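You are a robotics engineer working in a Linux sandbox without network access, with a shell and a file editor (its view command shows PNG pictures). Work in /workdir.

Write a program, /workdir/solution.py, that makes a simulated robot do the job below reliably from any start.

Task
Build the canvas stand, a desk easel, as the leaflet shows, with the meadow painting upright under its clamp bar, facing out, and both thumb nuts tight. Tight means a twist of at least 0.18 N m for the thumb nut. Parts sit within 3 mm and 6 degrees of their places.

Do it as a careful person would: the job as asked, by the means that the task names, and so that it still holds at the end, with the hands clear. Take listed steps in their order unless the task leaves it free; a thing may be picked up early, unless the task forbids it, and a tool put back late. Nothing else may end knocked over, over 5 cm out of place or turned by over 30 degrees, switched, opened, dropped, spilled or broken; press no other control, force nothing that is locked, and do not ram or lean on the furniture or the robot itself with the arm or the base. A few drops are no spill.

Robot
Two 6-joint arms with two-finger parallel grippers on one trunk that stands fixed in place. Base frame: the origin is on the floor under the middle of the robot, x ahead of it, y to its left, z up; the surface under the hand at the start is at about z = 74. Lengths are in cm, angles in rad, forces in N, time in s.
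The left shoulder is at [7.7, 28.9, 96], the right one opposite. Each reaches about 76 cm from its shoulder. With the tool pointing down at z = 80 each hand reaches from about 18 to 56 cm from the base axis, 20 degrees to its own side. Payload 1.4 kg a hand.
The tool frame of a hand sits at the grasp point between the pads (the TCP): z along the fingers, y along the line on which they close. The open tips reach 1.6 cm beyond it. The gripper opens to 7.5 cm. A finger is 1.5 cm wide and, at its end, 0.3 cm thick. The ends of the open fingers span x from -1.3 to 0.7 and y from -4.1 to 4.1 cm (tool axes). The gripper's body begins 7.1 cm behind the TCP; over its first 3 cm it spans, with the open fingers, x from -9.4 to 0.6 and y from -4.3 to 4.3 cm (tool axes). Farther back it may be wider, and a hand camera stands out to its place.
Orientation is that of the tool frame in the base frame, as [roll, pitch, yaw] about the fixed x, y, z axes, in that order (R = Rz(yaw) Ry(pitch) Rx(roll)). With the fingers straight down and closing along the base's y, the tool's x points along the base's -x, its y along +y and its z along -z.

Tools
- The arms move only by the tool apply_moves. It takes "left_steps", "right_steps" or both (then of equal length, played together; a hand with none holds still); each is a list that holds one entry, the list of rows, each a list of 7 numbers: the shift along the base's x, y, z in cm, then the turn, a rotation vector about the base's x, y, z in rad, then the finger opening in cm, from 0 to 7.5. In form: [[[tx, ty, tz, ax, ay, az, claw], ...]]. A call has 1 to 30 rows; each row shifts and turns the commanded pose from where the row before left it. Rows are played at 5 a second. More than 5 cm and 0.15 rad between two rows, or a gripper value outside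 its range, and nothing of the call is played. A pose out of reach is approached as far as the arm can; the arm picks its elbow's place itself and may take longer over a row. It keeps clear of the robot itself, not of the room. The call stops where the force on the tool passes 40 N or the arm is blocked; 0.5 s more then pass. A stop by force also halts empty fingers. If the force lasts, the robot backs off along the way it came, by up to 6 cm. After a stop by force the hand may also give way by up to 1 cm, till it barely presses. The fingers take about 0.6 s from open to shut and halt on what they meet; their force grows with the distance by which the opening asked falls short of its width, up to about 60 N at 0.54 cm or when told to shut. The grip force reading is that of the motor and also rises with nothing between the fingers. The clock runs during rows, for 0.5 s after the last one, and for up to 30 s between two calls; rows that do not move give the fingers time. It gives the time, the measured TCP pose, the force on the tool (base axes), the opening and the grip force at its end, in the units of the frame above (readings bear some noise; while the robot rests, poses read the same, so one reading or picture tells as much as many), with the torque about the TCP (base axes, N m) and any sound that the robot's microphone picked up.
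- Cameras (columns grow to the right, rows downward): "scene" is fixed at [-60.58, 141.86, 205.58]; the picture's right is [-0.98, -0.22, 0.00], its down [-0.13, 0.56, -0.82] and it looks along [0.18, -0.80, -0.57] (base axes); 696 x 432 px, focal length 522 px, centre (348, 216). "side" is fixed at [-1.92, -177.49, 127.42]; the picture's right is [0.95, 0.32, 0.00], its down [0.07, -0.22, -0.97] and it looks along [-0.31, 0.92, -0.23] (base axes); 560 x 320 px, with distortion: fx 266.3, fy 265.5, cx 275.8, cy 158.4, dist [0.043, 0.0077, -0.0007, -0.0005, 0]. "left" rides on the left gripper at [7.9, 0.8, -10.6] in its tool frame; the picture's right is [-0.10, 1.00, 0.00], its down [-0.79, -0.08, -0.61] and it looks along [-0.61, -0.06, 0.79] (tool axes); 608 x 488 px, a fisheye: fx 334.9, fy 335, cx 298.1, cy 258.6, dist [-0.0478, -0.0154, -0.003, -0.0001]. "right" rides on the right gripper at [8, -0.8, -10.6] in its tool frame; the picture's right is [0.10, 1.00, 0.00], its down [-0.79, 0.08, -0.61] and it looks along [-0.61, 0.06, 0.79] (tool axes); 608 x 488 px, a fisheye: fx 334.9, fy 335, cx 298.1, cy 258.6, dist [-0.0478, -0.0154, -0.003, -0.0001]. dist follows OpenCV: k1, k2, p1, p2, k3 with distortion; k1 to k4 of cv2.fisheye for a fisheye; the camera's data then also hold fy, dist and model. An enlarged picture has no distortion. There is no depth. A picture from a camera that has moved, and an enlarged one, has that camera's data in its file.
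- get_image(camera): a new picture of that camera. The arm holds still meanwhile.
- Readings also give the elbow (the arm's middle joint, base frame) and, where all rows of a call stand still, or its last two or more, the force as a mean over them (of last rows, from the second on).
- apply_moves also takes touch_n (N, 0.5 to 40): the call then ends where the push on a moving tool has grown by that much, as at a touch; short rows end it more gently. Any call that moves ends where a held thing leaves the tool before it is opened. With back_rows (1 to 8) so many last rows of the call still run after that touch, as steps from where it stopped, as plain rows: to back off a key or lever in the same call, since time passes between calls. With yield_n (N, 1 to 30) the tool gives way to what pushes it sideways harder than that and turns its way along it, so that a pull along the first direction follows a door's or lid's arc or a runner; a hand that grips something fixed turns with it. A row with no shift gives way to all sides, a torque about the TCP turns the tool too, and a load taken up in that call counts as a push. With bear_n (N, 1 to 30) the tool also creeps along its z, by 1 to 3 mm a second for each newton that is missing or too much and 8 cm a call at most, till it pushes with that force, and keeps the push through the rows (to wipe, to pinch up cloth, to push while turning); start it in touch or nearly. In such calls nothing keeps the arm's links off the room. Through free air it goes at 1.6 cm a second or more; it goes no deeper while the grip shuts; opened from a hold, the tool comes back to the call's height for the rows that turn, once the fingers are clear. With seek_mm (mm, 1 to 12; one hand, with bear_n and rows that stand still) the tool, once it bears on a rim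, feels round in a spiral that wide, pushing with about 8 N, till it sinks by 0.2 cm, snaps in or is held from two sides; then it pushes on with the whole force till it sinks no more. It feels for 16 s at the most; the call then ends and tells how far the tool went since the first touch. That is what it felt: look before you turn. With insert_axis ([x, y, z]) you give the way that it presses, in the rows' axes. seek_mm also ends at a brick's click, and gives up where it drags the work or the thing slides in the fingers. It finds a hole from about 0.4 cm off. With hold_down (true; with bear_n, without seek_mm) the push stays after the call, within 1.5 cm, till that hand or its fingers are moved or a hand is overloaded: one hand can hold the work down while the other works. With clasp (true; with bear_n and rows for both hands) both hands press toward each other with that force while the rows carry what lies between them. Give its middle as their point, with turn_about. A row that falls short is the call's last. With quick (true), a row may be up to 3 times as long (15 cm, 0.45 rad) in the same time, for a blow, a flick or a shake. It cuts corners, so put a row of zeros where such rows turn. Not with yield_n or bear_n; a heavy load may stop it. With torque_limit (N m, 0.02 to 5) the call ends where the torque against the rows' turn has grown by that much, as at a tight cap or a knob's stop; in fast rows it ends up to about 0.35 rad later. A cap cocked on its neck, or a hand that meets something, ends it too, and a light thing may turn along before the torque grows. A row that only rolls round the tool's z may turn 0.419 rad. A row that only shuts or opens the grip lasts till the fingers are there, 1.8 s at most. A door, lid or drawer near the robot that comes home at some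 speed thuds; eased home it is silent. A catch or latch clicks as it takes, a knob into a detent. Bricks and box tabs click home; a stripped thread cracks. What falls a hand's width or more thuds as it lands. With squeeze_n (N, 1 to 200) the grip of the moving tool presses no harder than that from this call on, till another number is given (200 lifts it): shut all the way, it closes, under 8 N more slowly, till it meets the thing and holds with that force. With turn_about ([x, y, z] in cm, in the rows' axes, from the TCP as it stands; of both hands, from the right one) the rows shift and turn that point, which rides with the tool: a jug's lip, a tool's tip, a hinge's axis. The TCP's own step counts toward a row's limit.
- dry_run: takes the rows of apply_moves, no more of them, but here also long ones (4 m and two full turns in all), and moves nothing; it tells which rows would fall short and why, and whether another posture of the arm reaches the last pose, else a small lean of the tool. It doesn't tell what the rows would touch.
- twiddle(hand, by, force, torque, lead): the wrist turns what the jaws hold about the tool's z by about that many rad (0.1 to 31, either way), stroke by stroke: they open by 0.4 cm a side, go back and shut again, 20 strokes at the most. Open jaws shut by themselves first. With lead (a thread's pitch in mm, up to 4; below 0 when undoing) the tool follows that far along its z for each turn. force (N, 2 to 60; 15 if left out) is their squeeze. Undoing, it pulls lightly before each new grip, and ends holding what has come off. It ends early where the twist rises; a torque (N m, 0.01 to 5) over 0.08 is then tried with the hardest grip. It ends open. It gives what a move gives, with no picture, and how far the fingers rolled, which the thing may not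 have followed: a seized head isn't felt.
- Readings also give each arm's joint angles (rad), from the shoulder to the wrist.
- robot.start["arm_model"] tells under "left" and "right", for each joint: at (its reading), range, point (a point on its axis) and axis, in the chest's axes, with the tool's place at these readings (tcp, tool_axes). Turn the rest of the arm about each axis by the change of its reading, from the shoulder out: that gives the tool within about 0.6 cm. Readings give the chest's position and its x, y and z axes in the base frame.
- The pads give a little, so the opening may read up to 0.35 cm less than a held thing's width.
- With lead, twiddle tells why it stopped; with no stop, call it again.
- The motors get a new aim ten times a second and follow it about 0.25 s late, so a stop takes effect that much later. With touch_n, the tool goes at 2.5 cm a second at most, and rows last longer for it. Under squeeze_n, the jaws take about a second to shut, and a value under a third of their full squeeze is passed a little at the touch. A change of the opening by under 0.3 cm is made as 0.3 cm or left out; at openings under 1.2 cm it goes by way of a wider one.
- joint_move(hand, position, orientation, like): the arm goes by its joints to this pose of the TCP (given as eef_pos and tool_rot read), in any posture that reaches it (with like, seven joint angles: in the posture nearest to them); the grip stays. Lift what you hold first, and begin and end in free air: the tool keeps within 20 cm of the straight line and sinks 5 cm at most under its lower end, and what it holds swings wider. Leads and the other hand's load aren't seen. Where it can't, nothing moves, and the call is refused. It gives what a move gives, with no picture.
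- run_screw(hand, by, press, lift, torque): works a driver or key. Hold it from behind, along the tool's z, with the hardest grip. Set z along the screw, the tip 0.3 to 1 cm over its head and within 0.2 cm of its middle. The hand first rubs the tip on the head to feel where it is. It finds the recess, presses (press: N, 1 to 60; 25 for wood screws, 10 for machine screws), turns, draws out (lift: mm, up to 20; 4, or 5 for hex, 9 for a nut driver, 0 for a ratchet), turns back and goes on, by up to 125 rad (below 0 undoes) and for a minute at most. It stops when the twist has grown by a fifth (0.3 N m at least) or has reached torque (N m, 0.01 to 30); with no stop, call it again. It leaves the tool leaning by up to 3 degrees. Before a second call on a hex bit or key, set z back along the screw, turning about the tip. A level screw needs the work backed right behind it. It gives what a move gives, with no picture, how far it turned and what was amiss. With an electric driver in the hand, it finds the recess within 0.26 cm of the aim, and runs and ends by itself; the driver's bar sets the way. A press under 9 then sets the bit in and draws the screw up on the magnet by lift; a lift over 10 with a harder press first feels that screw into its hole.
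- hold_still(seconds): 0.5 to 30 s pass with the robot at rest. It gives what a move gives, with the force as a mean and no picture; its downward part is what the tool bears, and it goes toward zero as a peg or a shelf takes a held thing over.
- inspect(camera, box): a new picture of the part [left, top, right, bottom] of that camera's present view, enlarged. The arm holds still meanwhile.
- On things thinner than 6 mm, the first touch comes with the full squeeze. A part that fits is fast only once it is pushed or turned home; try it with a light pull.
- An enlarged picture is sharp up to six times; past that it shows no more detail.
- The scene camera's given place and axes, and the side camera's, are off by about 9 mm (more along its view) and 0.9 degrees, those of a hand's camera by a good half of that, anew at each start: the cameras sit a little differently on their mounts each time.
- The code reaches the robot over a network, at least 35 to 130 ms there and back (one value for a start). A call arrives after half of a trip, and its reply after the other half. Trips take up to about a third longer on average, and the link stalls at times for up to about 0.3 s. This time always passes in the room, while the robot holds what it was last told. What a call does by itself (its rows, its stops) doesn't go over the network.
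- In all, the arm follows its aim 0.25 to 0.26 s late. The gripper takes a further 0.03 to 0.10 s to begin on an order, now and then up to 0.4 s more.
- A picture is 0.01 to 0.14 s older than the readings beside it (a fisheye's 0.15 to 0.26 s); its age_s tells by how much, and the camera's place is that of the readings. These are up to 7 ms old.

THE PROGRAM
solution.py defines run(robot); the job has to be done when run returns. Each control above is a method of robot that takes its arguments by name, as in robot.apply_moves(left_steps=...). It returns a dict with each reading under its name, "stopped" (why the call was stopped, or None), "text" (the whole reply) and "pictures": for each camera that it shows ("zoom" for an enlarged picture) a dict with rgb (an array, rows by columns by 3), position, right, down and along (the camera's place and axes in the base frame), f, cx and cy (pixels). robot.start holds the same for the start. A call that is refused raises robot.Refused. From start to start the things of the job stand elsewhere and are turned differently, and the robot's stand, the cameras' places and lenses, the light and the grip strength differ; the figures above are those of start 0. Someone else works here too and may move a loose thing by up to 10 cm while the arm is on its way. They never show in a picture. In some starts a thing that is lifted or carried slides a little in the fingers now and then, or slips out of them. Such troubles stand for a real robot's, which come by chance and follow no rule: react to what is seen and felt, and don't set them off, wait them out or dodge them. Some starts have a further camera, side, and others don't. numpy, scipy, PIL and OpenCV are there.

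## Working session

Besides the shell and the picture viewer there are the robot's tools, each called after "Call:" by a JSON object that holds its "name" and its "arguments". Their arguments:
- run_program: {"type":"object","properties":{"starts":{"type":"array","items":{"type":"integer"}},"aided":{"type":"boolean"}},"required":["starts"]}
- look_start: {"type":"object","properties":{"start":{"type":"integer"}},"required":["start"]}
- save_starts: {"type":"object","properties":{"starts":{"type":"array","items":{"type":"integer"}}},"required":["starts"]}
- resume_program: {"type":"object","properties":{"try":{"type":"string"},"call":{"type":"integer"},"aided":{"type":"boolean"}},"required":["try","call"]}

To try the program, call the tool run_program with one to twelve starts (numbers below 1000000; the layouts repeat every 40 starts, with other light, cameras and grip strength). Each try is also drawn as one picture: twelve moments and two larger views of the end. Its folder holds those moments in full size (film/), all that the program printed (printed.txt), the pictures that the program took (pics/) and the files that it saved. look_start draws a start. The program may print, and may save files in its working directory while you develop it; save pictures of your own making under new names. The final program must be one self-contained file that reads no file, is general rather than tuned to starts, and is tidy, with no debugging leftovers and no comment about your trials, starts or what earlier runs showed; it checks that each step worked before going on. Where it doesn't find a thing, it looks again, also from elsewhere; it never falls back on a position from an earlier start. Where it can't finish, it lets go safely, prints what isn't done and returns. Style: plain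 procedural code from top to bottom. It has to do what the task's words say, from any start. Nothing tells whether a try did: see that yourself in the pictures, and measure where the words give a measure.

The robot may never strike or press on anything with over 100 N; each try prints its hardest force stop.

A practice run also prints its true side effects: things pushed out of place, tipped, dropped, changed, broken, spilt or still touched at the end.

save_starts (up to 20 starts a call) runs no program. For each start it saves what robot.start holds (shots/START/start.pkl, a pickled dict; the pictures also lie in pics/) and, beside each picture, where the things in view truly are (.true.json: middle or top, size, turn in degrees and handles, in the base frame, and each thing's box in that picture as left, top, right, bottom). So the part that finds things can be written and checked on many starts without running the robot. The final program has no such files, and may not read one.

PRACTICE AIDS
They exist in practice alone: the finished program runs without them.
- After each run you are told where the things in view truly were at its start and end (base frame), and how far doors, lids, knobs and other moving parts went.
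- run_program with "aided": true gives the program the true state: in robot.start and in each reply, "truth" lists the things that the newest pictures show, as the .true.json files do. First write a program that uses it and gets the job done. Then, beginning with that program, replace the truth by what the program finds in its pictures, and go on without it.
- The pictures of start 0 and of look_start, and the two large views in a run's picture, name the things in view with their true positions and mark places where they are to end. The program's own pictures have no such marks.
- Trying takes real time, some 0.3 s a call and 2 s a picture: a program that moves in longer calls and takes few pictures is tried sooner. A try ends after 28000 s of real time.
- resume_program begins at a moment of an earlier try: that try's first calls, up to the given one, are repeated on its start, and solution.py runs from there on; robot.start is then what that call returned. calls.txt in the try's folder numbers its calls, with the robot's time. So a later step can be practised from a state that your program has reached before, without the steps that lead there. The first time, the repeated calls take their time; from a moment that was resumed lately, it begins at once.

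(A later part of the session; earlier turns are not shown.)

```bash
cd /workdir && cat src/7_motion.py; sed -n 1,250p src/8_steps.py
```

```text
# ------------------------------------------------------------------------------------ moving and looking

def note(reply):
    S.reply = reply
    for hand in HANDS:
        if hand + "_joint angles" in reply:
            note_joints(hand, read_joints(reply, hand))
            S.arm[hand].opening = reply[hand + "_grip_width"]
    return reply


def check_holds():
    for hand in HANDS:
        for name in children(hand):
            if S.arm[hand].opening < S.arm[hand].hold - 0.6:
                forget(name)
                raise Trouble(f"the {name} left the fingers")


def play(hand, steps, **options):
    """Play rows of shift and turn.  Returns why they were cut short, or None."""
    rows = [[float(v) for v in (*step, S.arm[hand].claw)] for step in steps]
    for first in range(0, len(rows), 30):
        stopped = note(S.robot.apply_moves(**{hand + "_steps": [rows[first:first + 30]]}, **options))["stopped"]
        if stopped and children(hand):
            note(S.robot.hold_still(seconds=0.5))
        check_holds()
        if stopped:
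            return stopped
    return None


def follow(hand, path, pace=1.0, **options):
    """Move through true joint waypoints, counted from where the arm is; pace 1 is 3 cm a row."""
    arm, path = S.arm[hand], np.vstack([true_joints(hand), path])
    way = np.vstack([np.linspace(a, b, int(np.abs(b - a).max() / 0.01) + 2) for a, b in zip(path, path[1:])])
    way += arm.joints - path[0]
    poses = arm_frames(arm.root, way)[-1]
    far, angle = apart(poses[:-1], poses[1:])
    effort = np.r_[0, np.cumsum(np.maximum.reduce([far / 3, angle / 0.1, np.abs(np.diff(way, axis=0)).max(1) / 0.12]))]
    count = int(effort[-1] / pace) + 1
    speeds = np.r_[0.4, 0.7, np.ones(count - 1), 0.6, 0.3] if count > 3 else np.ones(count)
    marks = np.r_[0, np.cumsum(speeds)] / speeds.sum() * effort[-1]
    poses = arm_frames(arm.root, np.stack([np.interp(marks, effort, angles) for angles in way.T], 1))[-1]
    steps = np.hstack([np.diff(poses[:, :3, 3], axis=0), step_of(poses[1:] @ inv(poses[:-1]))[:, :3]])
    return play(hand, np.vstack([steps, np.zeros((1 + (count > 3), 6))]), **options)


def straight(hand, goal, pace=0.5, start=None, **options):
    """One straight move of the tool toward a true pose, reckoned from where it is or from a given start."""
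    start = where(hand) if start is None else start
    far, angle = apart(start, goal)
    joints, room = reach(hand, between(start, goal, np.linspace(0, 1, int(max(far, 20 * angle)) + 2)))
    if room.min() < min(room[0], 0) - 0.06:
        raise Trouble(f"the {hand} hand cannot reach there")
    return follow(hand, joints[1:] - joints[0] + true_joints(hand), pace, **options)


def glide(hand, goal, pace=0.5, within=0.15, tries=3, tip=ZERO):
    """Move straight to a pose and trim what the soft joints leave over; tip is the point that counts."""
    for _ in range(tries):
        stopped = straight(hand, goal, pace)
        far, angle = apart(where(hand) @ at(*tip), goal @ at(*tip))
        if stopped:
            raise Trouble(f"the {hand} hand was stopped: {stopped}")
        if far < within and angle < 0.003 + within / 12:
            break
    return far


def travel(hand, goal, pace=1.0):
    """Go to true joint angles by a free way; the other arm makes room if it has to."""
    other = OTHER[hand]
    for attempt in range(4):
        blocked = mutual_gap(hand, np.linspace(true_joints(hand), goal, 12), true_joints(other)).min() < 5
        crossed = SIDE[hand] * (true_frames(hand, goal)[-1] - where(other))[1, 3] < 0
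        if (blocked or crossed or attempt) and not children(other) and np.abs(true_joints(other) - HOME[other]).max() > 0.2:
            way = route(other, HOME[other])
            if way is not None:
                follow(other, way, 1.3)
        way = route(hand, goal, 2.5 if attempt < 2 else 1.2)
        if way is not None:
            stopped = follow(hand, way, pace if children(hand) else 1.3)
            for name in children(hand):
                loosen(name, slack(name) / 4)
            if np.abs(true_joints(hand) - goal).max() < 0.12:
                return
            if stopped:
                raise Trouble(f"the {hand} hand was stopped: {stopped}")
    raise Trouble(f"no free way was found for the {hand} hand")


def set_claw(hand, opening, squeeze=200):
    S.arm[hand].claw = float(np.clip(opening, 0, 7.5))
    play(hand, np.zeros((1, 6)), squeeze_n=squeeze)


def snap(hand, focus=None, radius=None):
    """A picture from a hand's camera; with a focus, an enlarged one of the ball round that point."""
    if focus is None:
        return prepare(hand, S.robot.get_image(camera=hand)["pictures"][hand])
    lens, seen = S.robot.start["pictures"][hand], placed(inv(camera_chain(hand, S.x)[0]), focus[None])[0]
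    half = int(np.clip(lens["f"] * radius / length(seen), 50, 200))
    u, v = np.clip(project(lens, seen), half, np.array(lens["rgb"].shape[1::-1]) - half - 1).astype(int).tolist()
    return prepare(hand, S.robot.inspect(camera=hand, box=[u - half, v - half, u + half, v + half])["pictures"]["zoom"])


def chart_table(pic):
    """Add what a picture shows of the table top to its map."""
    seen = placed(inv(camera_chain(pic.hand, S.x)[0]), S.floor)
    spots = cell(pic, project(pic.lens, seen))
    shown = (pic.cover[spots] > 100) & (seen[:, 2] > 0) & ~claimed(pic, S.things)[spots]
    S.grey_votes += shown * (pic.odds[0][spots] - 0.6)


def table_margin(points):
    """How far points lie inside the table's outline."""
    top = cv2.morphologyEx((S.grey_votes > 0.1).reshape(MAP_CELLS).astype(np.uint8), cv2.MORPH_OPEN, np.ones((5, 5)))
    _, labels, stats, _ = cv2.connectedComponentsWithStats(top)
    inside = S.floor[labels.ravel() == 1 + stats[1:, cv2.CC_STAT_AREA].argmax(), :2]
    corners = cv2.convexHull(inside.astype(np.float32))[:, 0]
    inward = unit(np.roll(corners, -1, 0) - corners)[:, ::-1] * (-1, 1)
    return (points[..., :2] @ inward.T - dot(corners, inward)).min(-1)


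MAP_CELLS = (85, 151)


# ------------------------------------------------------------------------------------ finding things

def gaze(hand, eye, target, roll):
    """Tool poses that put the hand's camera at the eye with the target in the free part of its picture."""
    outward = unit((eye - S.arm[hand].root[:3, 3]) * (1, 1, 0))
    return aimed(eye, target - eye, -Z - outward) @ turn(2, roll) @ turn(1, 0.28) @ at(*-S.arm[hand].mount[:3, 3])


def look(hand, focus=None, radius=None):
    """Take a picture and update the belief.  A thing that is missing from its place is searched for."""
    pic = snap(hand, focus, radius)
    pic.shares = absorb(pic)
    for name, share in pic.shares.items():
        thing = S.things[name]
        if share > GOOD + 0.1:
            thing.trust = min(thing.trust + 1, 2)
        elif share < 0.3 and thing.parent == "table" and focus is None and shown_share(pic, name) > (0.2 if children(name) else 0.5):
            thing.trust -= 1 + (share < 0.12)
            if thing.trust < 0 and not children(name):
                forget(name)
    if focus is None:
        search(pic, [name for name in KINDS if name not in S.things or S.things[name].trust <= 0])
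        chart_table(pic)
    return pic


def search(pic, names):
    for name in names:
        if name != "rest":
            discover(pic, name, name in S.handled)
        elif "painting" in S.things and "painting" not in S.handled:
            settle(pic, name, where("painting") @ at(z=-REST_FLOOR))


def viewpoints(hand, points, distances, heights, busy):
    """Postures, best first, from which a hand's camera sees the points while the other arm is in the busy postures."""
    count, focus = 2500, points.mean(0)
    bearing, height, far, roll = S.random.uniform(*zip((-PI, PI), heights, distances, (-1.5, 1.5)), (count, 4)).T
    eyes = focus + far[:, None] * np.stack([np.cos(bearing) * np.cos(height), np.sin(bearing) * np.cos(height), np.sin(height)], -1)
    joints, room = reach(hand, gaze(hand, eyes, focus, roll))
    keep = np.nonzero(room > 0.12)[0][:400]
    keep = keep[arm_gap(hand, joints[keep], S.arm[hand].opening, layout()) > 2.6]
    keep = keep[mutual_gap(hand, joints[keep], busy) > 4.5]
    balls, solids, scores = ball_centres(OTHER[hand], busy[0], S.arm[OTHER[hand]].opening), scenery(S.x), []
    for eye in eyes[keep]:
        sight = unit(points - eye)
        ahead = np.minimum((balls - eye) @ sight.T, length(points - eye))
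        covered = (length(eye + ahead[..., None] * sight - balls[:, None]) < BALL_RADII[:, None] + 0.2).any(0)
        scores.append(np.mean(~covered & ~hidden(solids, eye, points - 1.5 * sight)))
    return joints[keep], eyes[keep], np.array(scores) + 0.1 * np.minimum(room[keep], 0.3)


def go_to_best(hand, postures, scores):
    """Move to the best posture that has a free way; tells whether there was one."""
    for k in np.argsort(-scores)[:4]:
        way = route(hand, postures[k])
        if way is not None:
            follow(hand, way, 1.3)
            return True
    return False


def view(place):
    """Look at a place from above, with a hand that is free."""
    for hand in sorted(HANDS, key=lambda hand: -SIDE[hand] * place[1] + S.random.normal(0, 12)):
        if not children(hand):
            set_claw(hand, 7.5)
            points = np.maximum(place, (0, -99, TABLE_Z + 1.5)) + S.random.uniform(-4, 4, (12, 3)) * (1, 1, 0)
            postures, eyes, scores = viewpoints(hand, points, (25, 48), (0.6, 1.5), true_joints(OTHER[hand])[None])
            if go_to_best(hand, postures, scores + S.random.uniform(0, 0.3, len(scores))):
                return look(hand)
    return None


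def find(name):
    """See to it that a thing's place is known, looking from more and more places."""
    for attempt in range(24):
        if name in S.things and S.things[name].trust > 0:
            return
        if name in S.things:
            view(middle_of(name))
        elif name in S.last_seen and attempt < 5:
            view(np.append(S.random.normal(S.last_seen[name][:2], 3 * attempt), TABLE_Z))
        else:
            view(np.array([(68, 36, 54)[attempt % 3], (-30, 0, 30, -45, -12, 15, 45)[attempt % 7], TABLE_Z]))
    raise Trouble(f"the {name} was not found")


def survey():
    """Look over the table from several sides with each hand, to find the things and to learn the arms' errors."""
    for hand in HANDS:
        pic = prepare(hand, S.robot.start["pictures"][hand])
        commit(*fit(pic, [hand], S.x, (28, 20, 14, 9, 6, 4, 3, 2))[:2])
        follow(hand, [true_joints(hand) - (0, 0.15, 0.05, 0, 0, 0)])
    views = (((20, 14, 113), (50, 5), 0), ((22, 30, 116), (68, 20), 0), ((26, 44, 110), (44, 36), 0.1),
             ((36, 26, 116), (45, 5), 1.0), ((28, 0, 108), (48, -12), -0.6), ((34, 8, 114), (52, 16), -1.3),
             ((20, 22, 100), (58, 0), 0.4))
    for hand in HANDS:
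        go_to_best(OTHER[hand], [HOME[OTHER[hand]]], np.zeros(1))
        for eye, target, roll in views:
            mirror = np.array([1, SIDE[hand], 1])
            joints = reach(hand, gaze(hand, eye * mirror, (*target, TABLE_Z) * mirror, roll * SIDE[hand]))[0]
            if go_to_best(hand, [np.clip(joints, JOINT_LOW + 0.12, JOINT_HIGH - 0.12)], np.zeros(1)):
                look(hand)


# ------------------------------------------------------------------------------------ handling things

def holder(name):
    """The hand that holds a thing, or None."""
    return S.things[name].parent if name in S.things and S.things[name].parent in HANDS else None


def tool_for(name, T):
    """The tool pose that brings a held thing to T."""
    return T @ inv(S.things[name].pose)


def close_on(hand, name, twin, k, tip=0.0):
    """Bring the open fingers round a thing by sight and close them, with its grip number k."""
    grips, resting = GRIPS[KINDS[name]], not holder(name)
    grip, width = grips.pose[k], grips.width[k]
    retwin(name, form_of(name).twins[twin])
    planned = tipping(where(name), grip, tip, 0)
    away = backed(planned, 5, 0.8 * resting)
    set_claw(hand, width + PLAY + 3 * tip)
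    travel(hand, reach(hand, away)[0])
    for distance in (0.8, 0):
        share = look(hand).shares.get(name, 1)
        goal = tipping(where(name), grip, tip, 0) if name in S.things else EYE
        far, angle = apart(goal, planned)
        if max(far / 1.5, angle / 0.2) > (1 if resting else 2) or (share < 0.35 and distance and resting):
            if name in S.things:
                S.things[name].trust = min(S.things[name].trust, int(share > GOOD))
            glide(hand, away, tries=1)
            raise Trouble(f"the {name} is not where it was")
        glide(hand, backed(goal, distance, 0.8 * resting), tip=PAD)
    S.handled.add(name)
    T = where(name)
    for share in (0.2, 0.4, 0.6, 0.8, 1) if tip else ():
        S.arm[hand].claw = width + 0.9 + 3.2 * tip * (1 - share)
        straight(hand, tipping(T, grip, tip, share), 0.15)
    set_claw(hand, 0, SQUEEZE.get(KINDS[name], 200))
    if not -0.5 < S.arm[hand].opening - width < 0.3:
        set_claw(hand, width + PLAY + 3 * tip)
        loosen(name, slack(name))
        glide(hand, away, tries=1)
        look(hand)
        raise Trouble(f"the fingers did not close on the {name}")
    offset = step_of(inv(where(hand)) @ where(name) @ grip) * (0, 1, 0, 1, 0, 1) * (tip == 0)
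    put(name, hand, where(hand) @ nudge(offset) @ inv(grip), np.zeros((6, 6)))
    S.arm[hand].hold = S.arm[hand].opening
    loosen(name, slack(name) / 4 + shifted(spread(0.025, 0.05), grip))


def take(hand, name, way, k):
    """Pick a thing up; way is the number of its twin turn or, for the painting, of the angle of tipping."""
    if name == "painting":
        close_on(hand, name, 0, k, TIPS[way])
        glide(hand, tool_for(name, where(name) @ at(z=4.5)), 0.2, tries=1)
    else:
        close_on(hand, name, way, k)
        glide(hand, at(z=4.5) @ where(hand), tries=1)
    look(hand)


def hand_over(name, T, twin, k):
    """Hold a thing out at T and take it with the other hand."""
    giver = holder(name)
    travel(giver, reach(giver, tool_for(name, T))[0])
    look(giver)
    close_on(OTHER[giver], name, twin, k)
    set_claw(giver, S.arm[giver].opening + PLAY)
    glide(giver, where(giver) @ at(z=-5), tries=1)
    look(OTHER[giver])


def let_go(name, parent, T, covariance):
    """Open the fingers, leave the thing at T to its new parent and draw the hand back."""
    hand = holder(name)
    put(name, parent, T, covariance)
    set_claw(hand, S.arm[hand].opening + RELEASE + 0.1)
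    glide(hand, backed(where(hand), 5), tries=1)
    return look(hand)


def put_down(name, spot):
    """Set a held thing on the table."""
    hand = holder(name)
    spot = spot @ form_of(name).twins[table_cost(hand, name, spot, layout(), present_grip(name)).argmin()]
    travel(hand, reach(hand, tool_for(name, at(z=4.5) @ spot))[0])
    for height in (0.8, 0):
        look(hand)
        if height and thing_gap(name, spot[None], layout())[0] < 0.5:
            raise Trouble(f"the place for the {name} is taken")
        glide(hand, tool_for(name, at(z=height) @ spot), 0.3, tries=1 + (height > 0))
    lie = at(*(middle_of(name) - placed(spot, form_of(name).middle[None])[0])[:2]) @ spot
    let_go(name, "table", lie, table_spread(lie, 0.05, 0.4))


def free_spots(name, world):
    """Random poses in which a thing could lie on the table, clear of everything else."""
    form, count = form_of(name), 6000
    x, y, yaw = S.random.uniform((22, -58, -PI), (66, 58, PI), (count, 3)).T
    if name == "base":
        x[::4], y[::4] = S.random.normal(S.site[:2, 3], 2.5, (count // 4, 2)).T
    lies = np.array(form.lies)[np.maximum(S.random.integers(-2 * len(form.lies), len(form.lies), count), 0)]
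    spots = at(x, y) @ turn(2, yaw) @ lies
    spots = spots[table_margin(placed(spots, form.skin[::9])).min(-1) > (-2 if name == "base" else 0.5)]
    for other in world:
        spots = spots[gap_to(*other, placed(spots, form.skin[::9])) > 1.5]
    return spots[thing_gap(name, spots, world) > 1.5][:1500 // max(3, len(form.twins))]


def cheapest(name, spots, world, options):
    """For each spot the least cost at which one of the hands' grips can be used there, and that hand and grip."""
    totals, choices = [np.full((len(spots), 1), np.inf)], [(None, 0)]
    for hand, grips in options.items():
        if len(grips.cost) and len(spots):
            totals.append(table_cost(hand, name, spots, world, grips).min(1) + grips.cost)
            choices += [(hand, k) for k in grips.number]
    totals = np.hstack(totals)
    return totals.min(1), [choices[k] for k in totals.argmin(1)]


def plan_move(name, offered, wanted):
    """Where on the table to put a thing, held with an offered grip, so that a wanted or at least a better grip
    can be taken.  Returns the cost, the hand, its grip number and the spot."""
    world, form, grips = layout(name), form_of(name), GRIPS[KINDS[name]]
    later = world + (stand_before(name, S.site) if name != "base" else [])
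    spots, offered = free_spots(name, later), {hand: few(offered[hand], 0, 18) for hand in offered}
    upright = np.array([table_cost(hand, name, at(36, 30 * SIDE[hand]) @ form.lies[0], [], grips).min(0) for hand in HANDS]).min(0)
    asked = {hand: few(grips, wanted[hand] + np.where(np.isfinite(upright), 0, np.inf), 16) for hand in HANDS}
    handy = 8 + 6 * (1 - (spots @ inv(form.lies[0]))[:, 2, 2]) + 0.1 * length(spots[:, :2, 3] - (36, 0))
    for now, then, keep in ((None, None, 60), (world, later, 1)):
        first, choices = cheapest(name, spots, now, offered)
        total = first + np.minimum(cheapest(name, spots, then, asked)[0], handy) + 0.1 * (HORIZON - thing_gap(name, spots, later))
        order = np.argsort(total)[:min(keep, np.isfinite(total).sum())]
        if not len(order):
            return (np.inf,)
        spots, handy, choice = spots[order], handy[order], choices[order[0]]
    return total.min(), *choice, spots[0]


def pick_costs(name, world):
    """For each hand the cost of picking the thing up where it is, for each way and grip."""
    grips, T = GRIPS[KINDS[name]], where(name)
    luck = S.random.uniform(0, 0.03 + 0.15 * S.setbacks, len(grips.cost))
    return {hand: luck + (tipping_cost(hand, T, world, grips) if name == "painting" else table_cost(hand, name, T, world, grips))
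            for hand in HANDS}
```

```bash
cd /workdir && sed -n 251,480p src/8_steps.py
```

```text
def can_take(name, world):
    return min(picks.min() for picks in pick_costs(name, world).values()) < np.inf


def can_pass(name):
    return KINDS[name] not in ("base", "nut", "cup")


def by_either_hand(name, wanted):
    """Costs of grips that are wanted or from which the thing can be passed on to a wanted one."""
    grips, costs = GRIPS[KINDS[name]], dict(wanted)
    for hand in HANDS if can_pass(name) else ():
        asked = few(grips, wanted[OTHER[hand]], 24)
        if len(asked.cost):
            costs[hand] = np.minimum(costs[hand], 1.5 + pass_costs(name, hand, grips, asked).min((1, 2)))
    return costs


def next_move(name, offered, wanted):
    """The best way on for a thing that is not held with a wanted grip: (cost, hand, grip number, action, arguments)."""
    grips, plans = GRIPS[KINDS[name]], []
    for steps in range(3 if name == "painting" else 2):
        wanted = by_either_hand(name, wanted) if steps else wanted
        for hand in offered if can_pass(name) else ():
            cost, *plan = plan_handover(name, hand, offered[hand], few(grips, wanted[OTHER[hand]], 100))
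            plans += [(cost, hand, plan[0], hand_over, plan[1:])] if plan else []
        if steps and name != "painting":
            cost, *plan = plan_move(name, offered, wanted)
            plans += [(cost + 0.5, *plan[:2], put_down, plan[2:])] if plan else []
        if plans:
            return min(plans, key=lambda plan: plan[0])
    return (np.inf,)


def fetch(name, use):
    """Get a thing into a hand with a grip that suits its use, passing or moving it about if need be.
    use(hand, grips) gives the cost of each grip."""
    grips = GRIPS[KINDS[name]]
    for _ in range(10):
        hand = holder(name)
        if hand and use(hand, present_grip(name)).min() < np.inf:
            return
        if not hand:
            find(name)
        wanted = {hand: use(hand, grips).min(0) for hand in HANDS}
        if min(costs.min() for costs in wanted.values()) == np.inf:
            break
        if hand:
            cost, *plan = next_move(name, {hand: present_grip(name)}, wanted)
            if not plan:
                break
            plan[2](name, *plan[3])
            continue
        picks = pick_costs(name, layout(name))
        best = min(((picks[hand].min(0) + grips.cost + wanted[hand])[k], hand, k) for hand in HANDS for k in range(len(grips.cost)))
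        if best[0] > 2.5:
            cost, *plan = next_move(name, {hand: few(grips, picks[hand].min(0), 100) for hand in HANDS}, wanted)
            best = (cost, *plan[:2]) if cost + 0.7 < best[0] else best
        if best[0] < np.inf:
            take(best[1], name, picks[best[1]][:, best[2]].argmin(), best[2])
        else:
            drag(name)
    raise Trouble(f"no suitable grip was found for the {name}")


def fingertip_poses(name, count):
    """Random tool poses in which the shut fingers touch the top of a thing."""
    solid, half = where(name) @ form_of(name).poses[0], form_of(name).half[0]
    spots = placed(solid, np.maximum(half - 2.7, 0) * S.random.uniform(-1, 1, (count, 3)))
    spots[:, 2] = solid[2, 3] + np.abs(solid[2, :3]) @ half
    bearing, tilt, roll = S.random.uniform((-PI, 0, -PI), (PI, 1.35, PI), (count, 3)).T
    poses = turn(2, bearing) @ turn(1, PI - tilt) @ turn(2, roll)
    tips = placed(poses, gripper_points(0)[:6])
    poses[:, :3, 3] = spots - tips[np.arange(count), tips[..., 2].argmin(1)] + HAND_BALLS[0, 3] * Z
    return poses


def slides(name):
    """Shifts along which a thing can be slid over the table, and the cost of each for taking the thing afterwards."""
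    form, T, world = form_of(name), where(name), layout(name)
    far, heading = S.random.uniform((3, -PI), (26, PI), (900, 2)).T
    shifts = at(far * np.cos(heading), far * np.sin(heading))
    margins = table_margin(placed(np.concatenate([T[None], shifts @ T]), form.skin[::9])).min(-1)
    shifts = shifts[(margins[1:] > min(margins[0] - 0.3, 1)) & (length((shifts @ T)[:, :2, 3] - (30, 0)) < 42)]
    for share in np.linspace(0.1, 1, 10):
        gaps = thing_gap(name, (EYE + share * (shifts - EYE)) @ T, world)
        shifts = shifts[gaps > min(thing_gap(name, T[None], world)[0] - 0.2, 1)]
    shifts, grips = shifts[:120], few(GRIPS[KINDS[name]], 0, 300)
    picks = cheapest(name, (EYE + 0.85 * (shifts - EYE)) @ T, world, {hand: grips for hand in HANDS})[0]
    remote = 4 + 0.1 * length((shifts @ T)[:, :2, 3] - (40, 0)) + S.random.uniform(0, 0.5, len(shifts))
    return shifts, np.minimum(picks, remote) + 0.03 * length(shifts[:, :3, 3]) - 0.1 * thing_gap(name, shifts @ T, world)


def plan_drag(name):
    """The hand, tool pose and shift that best slide a thing to where it can be taken."""
    (shifts, costs), best = slides(name), (np.inf,)
    for hand in HANDS:
        poses = fingertip_poses(name, 30000)
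        poses = poses[reach(hand, poses)[1] > 0.06][:600]
        cost = path_cost(hand, np.stack([at(z=0.8) @ poses, at(z=4) @ poses]), 0, layout(), 0.35) + 0.6 * poses[:, 2, 2]
        order = np.argsort(cost)[:min(60, np.isfinite(cost).sum())]
        for k in np.argsort(costs)[:25] if len(order) else ():
            way = np.array([at(z=0.8) @ between(EYE, shifts[k], share) for share in (0.25, 0.5, 0.75, 1)] + [at(z=4) @ shifts[k]])
            total = costs[k] + cost[order] + path_cost(hand, way[:, None] @ poses[order], 0, layout(name), 0.35)
            best = min(best, (total.min(), hand, poses[order[total.argmin()]], shifts[k]), key=lambda plan: plan[0])
    if best[0] == np.inf:
        raise Trouble(f"the {name} is out of reach")
    return best[1:]


def drag(name):
    """Press a fingertip on a thing that no grip reaches and slide it over the table."""
    hand, touch, shift = plan_drag(name)
    before, press = middle_of(name), dict(bear_n=7 if name == "base" else 2, insert_axis=[0, 0, -1])
    set_claw(hand, 2.5)
    travel(hand, reach(hand, at(z=4) @ touch)[0])
    if look(hand).shares.get(name, 1) < 0.35 or name not in S.things or length(middle_of(name) - before) > 1.5:
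        return
    set_claw(hand, 0)
    glide(hand, at(*(middle_of(name) - before + 0.2 * Z)) @ touch, 0.3, tries=2)
    play(hand, np.zeros((8, 6)), **press)
    start, slid = where(hand), np.zeros(2)
    for _ in range(3):
        if length(shift[:2, 3] - slid) > 1:
            straight(hand, at(*shift[:2, 3] - slid) @ where(hand), 0.25, **press)
            slid = (where(hand) - start)[:2, 3]
    after, height = at(*slid) @ where(name), where(hand)[2, 3]
    put(name, "table", after, table_spread(after, 0.3, 2))
    S.things[name].trust = 0
    for _ in range(3):
        if where(hand)[2, 3] < height + 4:
            straight(hand, at(z=height + 5.5 - where(hand)[2, 3]) @ where(hand))
    set_claw(hand, 2.5)
    look(hand)


# ------------------------------------------------------------------------------------ the building site

FIXED = ("leaflet", "painting", "rest")


def mounting_costs(name, site, world):
    return {hand: seat_cost(hand, name, site, world, GRIPS[KINDS[name]]).min(0) for hand in HANDS}


def loose_parts():
    return [name for name in SEATS if name != "painting" and name in S.things and S.things[name].parent == "table"]


def in_the_way(name, sites):
    return thing_gap("base", sites, [(form_of(name), where(name))]) < 1.6


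def choose_site():
    """A pose for the base where the arms can reach every seat, the studs above all."""
    x, y, swing, side = grid(np.arange(38, 51, 1.5), np.arange(10, 29, 2), (-0.12, 0, 0.12, 0.25, 0.4), (1, -1))
    sites = at(x, side * y, TABLE_Z) @ turn(2, PI / 2 - side * swing)
    fixed = [(form_of(name), where(name)) for name in FIXED if name in S.things]
    gap, margin = thing_gap("base", sites, fixed), table_margin(placed(sites, form_of("base").skin[::3])).min(-1)
    rough = 0.25 * (HORIZON - gap) + 0.4 * np.maximum(1 - margin, 0) + np.where((gap > 0.8) & (margin > -4), 0, np.inf)
    for name in loose_parts():
        rough += in_the_way(name, sites) * (0.5 + S.setbacks * S.random.uniform(0, 1))
    axial = few(GRIPS["nut"], np.where(GRIPS["nut"].pose[:, 2, 2] < -0.99, 0, np.inf), 1)
    for k in np.nonzero(np.isfinite(rough))[0]:
        rough[k] += sum(seat_cost(HANDS[int(side[k] < 0)], nut, sites[k], None, axial).min() for nut in ("nut 1", "nut 2"))
    best = (np.inf, None)
    for k in [k for s in (1, -1) for k in np.argsort(np.where(side == s, rough, np.inf))[:10:2] if np.isfinite(rough[k])]:
        cost = rough[k]
        for name in SEATS:
            world = fixed[:1 if name == "painting" else 3] + stand_before(name, sites[k])
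            wanted = mounting_costs(name, sites[k], world)
            cost += min((wanted[hand] + GRIPS[KINDS[name]].cost).min() for hand in HANDS)
            if name == "painting":
                cost += min(8, *(picks.min() for picks in pick_costs(name, world).values()))
        best = min(best, (cost, k), key=lambda option: option[0])
    if best[1] is None:
        raise Trouble("there is no room to build the stand within reach")
    return sites[best[1]]


def shut_in(name):
    """Whether a part can be picked up now but no longer once the stand is at its site."""
    return can_take(name, layout(name)) and not can_take(name, layout(name, "base") + stand_before(name, S.site))


def clear_site():
    """Move aside what lies on the site or would be shut in behind the stand."""
    for _ in range(14):
        names = [name for name in loose_parts() if in_the_way(name, S.site[None])[0] or shut_in(name)]
        if not names:
            return
        for name in names:
            picks = pick_costs(name, layout(name))
            wanted = by_either_hand(name, mounting_costs(name, S.site, stand_before(name, S.site)))
            cost, *plan = plan_move(name, {hand: few(GRIPS[KINDS[name]], picks[hand].min(0)) for hand in HANDS}, wanted)
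            if plan:
                hand, k, spot = plan
                take(hand, name, picks[hand][:, k].argmin(), k)
                put_down(name, spot)
                break
        else:
            break
    if any(in_the_way(name, S.site[None])[0] for name in loose_parts()):
        S.site = None
        raise Trouble("the place for the base could not be cleared")


def place_base():
    """Set the base at a site where the stand can be built."""
    for name in ("base", *SEATS):
        find(name)
    for _ in range(3):
        if not holder("base") and not can_take("base", layout("base")):
            drag("base")
            find("base")
    if S.site is None:
        S.site = choose_site()
    clear_site()
    fetch("base", lambda hand, grips: table_cost(hand, "base", S.site, layout("base"), grips))
    put_down("base", S.site)
```

```bash
cd /workdir && cat src/8b_mount.py src/8c_screw.py src/9_main.py
```

```text
# ------------------------------------------------------------------------------------ putting it together

ROCKING = shifted(spread((0.006, 0.009, 0.02), (0.04, 0.02, 0.02)), inv(PIVOT))
SEARCH = [(0, 0), (0, 0), (0, 0.12), (0, -0.12), (0.12, 0), (-0.12, 0), (0, 0), (0.1, 0.2), (-0.1, -0.2)]
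LOWEST = {"painting": -0.05, "cup": -0.1, "nut": THREAD - 0.3}  # aims for the parts that are not pressed home


def at_rest(name, lift=0.0):
    """The parent, pose and covariance of a part that has been left on the stand."""
    if name in UPRIGHTS:
        return "base", where("base") @ LEANING @ inv(RISE) @ SEATS[name][0], ROCKING
    return "base", where("base") @ SEATS[name][0] @ at(z=lift), spread(0.01, (0.15, 0.12, 0.05))


def mounted(name):
    return name in S.things and S.things[name].parent == "base"


def confirm(name, lift=0.0):
    """Look from several sides whether a part is on its seat; if it is not, it counts as lost."""
    put(name, *at_rest(name, lift))
    for _ in range(4):
        pic = view(middle_of(name))
        if pic and pic.shares.get(name, 0) > GOOD:
            return True
    forget(name)
    return False


def watch_stand(hand):
    """Look at the stand after it may have been shifted."""
    loosen("base", table_spread(where("base"), 0.04, 0.4))
    look(hand)


def seat_now(name, lift=0.0):
    """Where a part has to be at some height over its seat, going by the stand as it really is."""
    base, seat = where("base"), SEATS[name][0] @ at(z=lift)
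    height = (inv(RISE) @ seat)[2, 3] + SOCKET_DEPTH
    if name in BARS:
        left, right = (where(upright) @ at(z=height) for upright in UPRIGHTS)
        T = aimed((left + right)[:3, 3] / 2, (base @ seat)[:3, 2], (right - left)[:3, 3])
        return T @ at(z=(inv(T) @ base @ seat)[2, 3])
    if KINDS[name] == "nut":
        return where(name.replace("nut", "upright")) @ at(z=height)
    return base @ seat


def joints_of(name):
    """The points of a part, in its own axes, that have to meet the stand."""
    return np.array([[-6.0, 0, 0], [6, 0, 0]]) if name in BARS + ("painting",) else np.zeros((1, 3))


def height_of(name):
    return (inv(seat_now(name)) @ where(name))[2, 3]


def misfit(name):
    """How far each joint of a part is off its way to the seat (x, y) and above the seat (z)."""
    height = height_of(name)
    return placed(inv(seat_now(name, height)) @ where(name), joints_of(name)) - joints_of(name) + height * Z


def post_watcher(name, lifts):
    """Put the free hand's camera where it sees the joints from another side than the working hand's."""
    hand = holder(name)
    watcher, poses = OTHER[hand], np.array([seat_now(name, lift) for lift in lifts])
    points = placed(poses[0], (joints_of(name)[:, None] + [[0, 0, -0.8], [0, 0, -0.1], [0, 0, 0.5]]).reshape(-1, 3))
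    busy = reach(hand, tool_for(name, poses))[0]
    set_claw(watcher, 7.5)
    postures, eyes, scores = viewpoints(watcher, points, (17, 34), (-0.1, 0.8), np.vstack([busy, true_joints(hand)]))
    sights = eyes - points.mean(0)
    own = (tool_for(name, poses[0]) @ S.arm[hand].mount)[:3, 3] - points.mean(0)
    across = length(np.cross(unit(sights), unit(own))) * length(np.cross(unit(sights), poses[0][:3, 2]))
    return go_to_best(watcher, postures, scores * (0.4 + across) / np.sqrt(length(sights)))


def watch(name, watched, closely=False, touched=False):
    """Look at a held part and the stand, with the watcher too if it is posted."""
    hand = holder(name)
    loosen(name, slack(name) / (16 if touched else 200))
    if touched:
        S.P[SLOT["base"], SLOT["base"]] += table_spread(where("base"), 0.01, 0.1)
        for part in children("base"):
            put(part, *at_rest(part))
    if watched:
        look(OTHER[hand])
    look(hand)
    for point in placed(where(name), joints_of(name)) if watched and closely else ():
        look(OTHER[hand], point, 4.5)


def tool_over_seat(name, lift, aside=(0, 0)):
    """The tool pose that holds a part at a height over its seat."""
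    T = seat_now(name, lift) @ at(*aside)
    if len(form_of(name).twins) > 2:
        T = aimed(T[:3, 3], T[:3, 2], where(name)[:3, 0])
    return tool_for(name, T)


def line_up(name, gate, aside, within):
    """Creep down to just over a gate, correcting on the way; the joints stick and slip, so it takes some goes."""
    hand = holder(name)
    for lift in gate + np.array([0.7, 0.55, 0.45, 0.35, 0.3, 0.25, 0.25]):
        off = misfit(name) - (*aside, 0)
        dbg('   line_up',off.ravel())
        if length(off[:, :2]).max() < within and off[:, 2].max() < gate + 0.65:
            return
        lift = min(lift, max(off[:, 2].mean() - 0.1, gate + 0.15))
        straight(hand, between(where(hand), tool_over_seat(name, lift, aside), 0.8), 0.3)


def sink(name, lowest, aside):
    """Lower a held part toward a height over its seat until something holds it up; then ease the push.
    Sideways errors are trimmed only while nothing guides the part, so that no force builds up."""
    hand, level, gates, resistance = holder(name), height_of(name), SEATS[name][1], 0
    aim, axis, free = where(hand), seat_now(name)[:3, 2], np.array(S.reply[hand + "_ft_force"])
    while level > lowest:
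        if height_of(name) > gates[0] - 0.1 or name == "painting":
            aim = between(aim, tool_for(name, where(name) @ at(z=level - height_of(name))), 0.6)
        ahead = max([gate for gate in gates if gate < level + 0.7] + [0])
        stride = np.clip(level - ahead - 0.35, 0.4, np.interp(resistance, (0.35, 0.7), (3, 0.4)))
        level, start = max(level - stride, lowest), aim
        aim = tool_over_seat(name, level, aside)
        if straight(hand, aim, 0.15 * stride + 0.05, start, touch_n=14):
            return
        lag, push = height_of(name) - level, dot(S.reply[hand + "_ft_force"] - free, axis)
        dbg('   sink',round(level,2),'lag',round(lag,2),'push',round(push,1),misfit(name).ravel(),S.reply[hand + "_ft_force"])
        resistance = lag + 0.08 * push
        if resistance > 0.95:
            break
    straight(hand, between(aim, where(hand), 0.8), start=aim)


def present(name):
    """Fetch a part and hold it above its seat."""
    def use(hand, grips):
        return seat_cost(hand, name, where("base"), layout(name), grips)

    fetch(name, use)
    hand = holder(name)
    retwin(name, inv(form_of(name).twins[use(hand, present_grip(name)).argmin()]))
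    for part in children("base"):
        put(part, *at_rest(part))
    travel(hand, reach(hand, tool_for(name, where("base") @ SEATS[name][0] @ seat_path(name)[-1]))[0])
    look(hand)


def insert(name):
    """Lower a part that is held above the stand onto its seat, trying again a little aside where it catches."""
    hand, gates, tight = holder(name), SEATS[name][1], name in ("head rail", *NUTS)
    watched = name != "cup" and post_watcher(name, [gates[0] + 0.4, gates[0] + 3, gates[0] / 2, 0])
    checkpoint('posted')
    if watched:
        look(OTHER[hand])
    gate, tried = gates[0], []
    while len(tried) < 18 and tried.count(gate) < len(SEARCH):
        aside = SEARCH[tried.count(gate)] if gate else (0, 0)
        if gate:
            glide(hand, tool_over_seat(name, gate + 1.1, aside), 0.3, tries=1)
            watch(name, watched, tight or bool(tried), bool(tried))
            line_up(name, gate, aside, 0.08 if tight else 0.14)
        else:
            glide(hand, tool_over_seat(name, height_of(name) + 0.2), 0.2, tries=1)
        tried.append(gate)
        sink(name, LOWEST.get(KINDS[name], -0.5), aside)
        watch(name, watched, name == "head rail", True)
        off = misfit(name)
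        dbg('   after sink',off.ravel())
        if off[:, 2].max() < (0.95 if name in NUTS else 0.4) and abs(off[0, 0]) < (0.18 if name == "painting" else 0.6):
            return
        gate = max([gate for gate in gates if abs(gate - off[:, 2].max()) < 0.5 or name == "painting"] + [0])
        gate = gates[0] if off[:, 2].max() > gates[0] or length(off[:, :2]).max() > 0.8 else gate
    raise Trouble(f"the {name} does not go onto its place")


def draw_off(name):
    """Take a held part back up the way it came."""
    hand, rise = holder(name), max(SEATS[name][1][0] + 2 - misfit(name)[:, 2].min(), 0)
    glide(hand, at(*rise * seat_now(name)[:3, 2]) @ where(hand), 0.3, tries=1)


def mount(name):
    """Put a part on its seat and see that it stays there."""
    present(name)
    try:
        insert(name)
    except Trouble:
        if holder(name):
            draw_off(name)
            raise
        back_out()
        if confirm(name, THREAD * (name in NUTS)):
            return
        raise
    lift = THREAD * (name in NUTS)
    if let_go(name, *at_rest(name, lift)).shares.get(name, 0) < GOOD and not confirm(name, lift):
        raise Trouble(f"the {name} did not stay on its place")


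# ------------------------------------------------------------------------------------ the thumb nuts

NUT_GRIP = at(z=1.1 + PAD[2]) @ turn(0, PI)
NUT_WIDTH = 2.6
LEAD = 0.1 / (2 * PI)  # how far a nut sinks for each rad
TIGHT = 0.3  # N m as read at the wrist; the task's 0.18 with room for the joints' friction


def round_nut(hand, name, angles):
    """Tool poses with the fingers round a nut, at angles about its stud."""
    place = where(name)[:3, 3]
    return aimed(place, seat_now(name)[:3, 2], S.arm[hand].root[:3, 3] - place) @ turn(2, angles) @ NUT_GRIP


def stroke_range(hand, name):
    """First and last angle of the longest stroke that a hand can give a nut."""
    angles = np.arange(2.2, -2.25, -0.1)
    poses = round_nut(hand, name, angles)
    stations = np.stack([poses @ at(z=height_of(name)), poses, poses @ at(z=-2.5)])
    free = np.isfinite(path_cost(hand, stations, NUT_WIDTH + PLAY, layout(name, "head rail", *UPRIGHTS), 0.5))
    runs = np.split(angles, np.nonzero(~free)[0])
    longest = max(runs, key=len)[1:]
    return longest[[0, -1]] if len(longest) > 6 else np.zeros(2)


def swing(hand, name, angle, pace, **options):
    """Turn the hand about a nut's stud to an angle; turning clockwise, it takes the nut down the thread."""
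    x = (inv(round_nut(hand, name, 0.0) @ inv(NUT_GRIP)) @ where(hand))[:2, 0]
    now = np.arctan2(x[1], x[0])
    angles = np.linspace(now, angle, int(abs(angle - now) / 0.1) + 2)
    drop = np.clip(LEAD * (now - angles), 0, max(height_of(name), 0))
    joints = reach(hand, round_nut(hand, name, angles) @ at(z=drop))[0]
    joints += np.linspace(1, 0, len(joints))[:, None] * (true_joints(hand) - joints[0])
    S.things[name].pose = S.things[name].pose @ at(z=-drop[-1])
    return follow(hand, joints[1:], pace, **options)


def tighten(hand, name, first):
    """Turn a nut on in small steps until the twist is high enough.  Returns the twist, or 0 if it stays loose."""
    twists = [0.0] * 5
    for angle in first - 0.05 * np.arange(1, 12):
        swing(hand, name, angle, 0.3)
        twists.append(dot(np.array(S.reply[hand + "_wrist_torque"]), seat_now(name)[:3, 2]))
        if np.mean(twists[-2:]) > TIGHT or np.mean(twists[-5:]) > 0.85 * TIGHT:
            return max(twists)
    return 0


def screw(name):
    """Run a nut down its stud with a light grip, stroke by stroke, and tighten it with a firm one."""
    hand = max(HANDS, key=lambda hand: np.ptp(stroke_range(hand, name)))
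    (first, last), firm = stroke_range(hand, name), False
    if first == last:
        raise Trouble(f"the {name} cannot be turned where it is")
    set_claw(hand, NUT_WIDTH + PLAY)
    travel(OTHER[hand], HOME[OTHER[hand]])
    travel(hand, reach(hand, round_nut(hand, name, first) @ at(z=-2.5))[0])
    for stroke in range(70):
        if stroke % 4 == 0 or firm:
            loosen(name, spread(0.01, (0.06, 0.06, 0.1)))
            look(hand)
        if apart(where(hand), round_nut(hand, name, first))[0] > 0.16:
            glide(hand, round_nut(hand, name, first), 0.3, tries=2)
        set_claw(hand, 0, 200 if firm else 12)
        if abs(S.arm[hand].opening - NUT_WIDTH) > 0.4:
            break
        twist = tighten(hand, name, first) if firm else 0
        firm = not firm and (swing(hand, name, last, 2, quick=True, torque_limit=0.15) or height_of(name) < 0.02)
        set_claw(hand, NUT_WIDTH + PLAY)
        if twist:
            glide(hand, where(hand) @ at(z=-3), tries=1)
            watch_stand(hand)
            if height_of(name) > 0.4:
                raise Trouble(f"the {name} binds above the head rail")
            print(f"The {name} is tightened to about {twist:.2f} N m.")
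            return
        swing(hand, name, first, 2.5, quick=True)
    set_claw(hand, NUT_WIDTH + PLAY)
    glide(hand, where(hand) @ at(z=-3), tries=1)
    confirm(name, height_of(name))
    raise Trouble(f"the {name} does not get tight")


# ------------------------------------------------------------------------------------ the job

def begin(robot):
    start = robot.start
    S.robot, S.random, S.things, S.arm, S.last_seen = robot, np.random.default_rng(0), {}, {}, {}
    S.x, S.P = np.zeros(STATE), np.diag(np.r_[ARM_SPREAD, ARM_SPREAD, np.zeros(STATE - 72)] ** 2)
    S.floor = np.stack(grid(np.arange(MAP_CELLS[0]) + 10.0, np.arange(MAP_CELLS[1]) - 75.0, [TABLE_Z]), -1)
    S.handled, S.site, S.setbacks = set(), None, 0
    S.grey_votes = np.zeros(len(S.floor))
    for hand in HANDS:
        lens, joints = start["pictures"][hand], read_joints(start, hand)
        root = at(*start["chest position"]) @ at(6, 30 * SIDE[hand])
        mount = inv(arm_frames(root, joints)[-1]) @ aimed(lens["position"], lens["along"], lens["right"])
        S.arm[hand] = SimpleNamespace(root=root, mount=mount, joints=joints, grey=None, claw=7.5, hold=0.0)
    note(start)


def back_out():
    """Draw both hands away from whatever they are close to."""
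    for hand in HANDS:
        if travel_gap(hand, true_joints(hand)[None], layout())[0] < 1.5:
            ways = np.array([backed(where(hand), 4), at(z=4) @ where(hand), where(hand) @ at(z=-4)])
            joints, room = reach(hand, ways)
            with suppress(Trouble):
                straight(hand, ways[np.argmax(travel_gap(hand, joints, layout()) - 9 * (room < 0))], 0.3)


def persist(step, *arguments):
    """Do a step; after a setback back out and do it anew."""
    for S.setbacks in range(7):
        try:
            return step(*arguments)
        except Trouble as trouble:
            print(f"Setback: {trouble}.")
            back_out()
    raise Trouble("there were too many setbacks")


def build(name):
    find("base")
    if not mounted(name):
        mount(name)
    if name in NUTS:
        screw(name)


def set_aside(name):
    """Leave a part that is still held on the table."""
    hand = holder(name)
    if hand:
        cost, *plan = plan_move(name, {hand: present_grip(name)}, {hand: 0 for hand in HANDS})
        if not plan:
            raise Trouble(f"no place was found for the {name}")
        put_down(name, plan[2])


def run(robot):
    begin(robot)
    done = []
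    try:
        survey()
        persist(place_base)
        for name in SEATS:
            persist(build, name)
            done.append(name)
    except (Trouble, robot.Refused) as trouble:
        print(f"Giving up: {trouble}.")
    for step, *arguments in [(set_aside, name) for name in SEATS] + [(travel, hand, HOME[hand]) for hand in HANDS]:
        with suppress(Trouble, robot.Refused):
            persist(step, *arguments)
    missing = [name for name in SEATS if name not in done]
    print("Not done: " + ", ".join(missing) + "." if missing else "The stand is built.")
```

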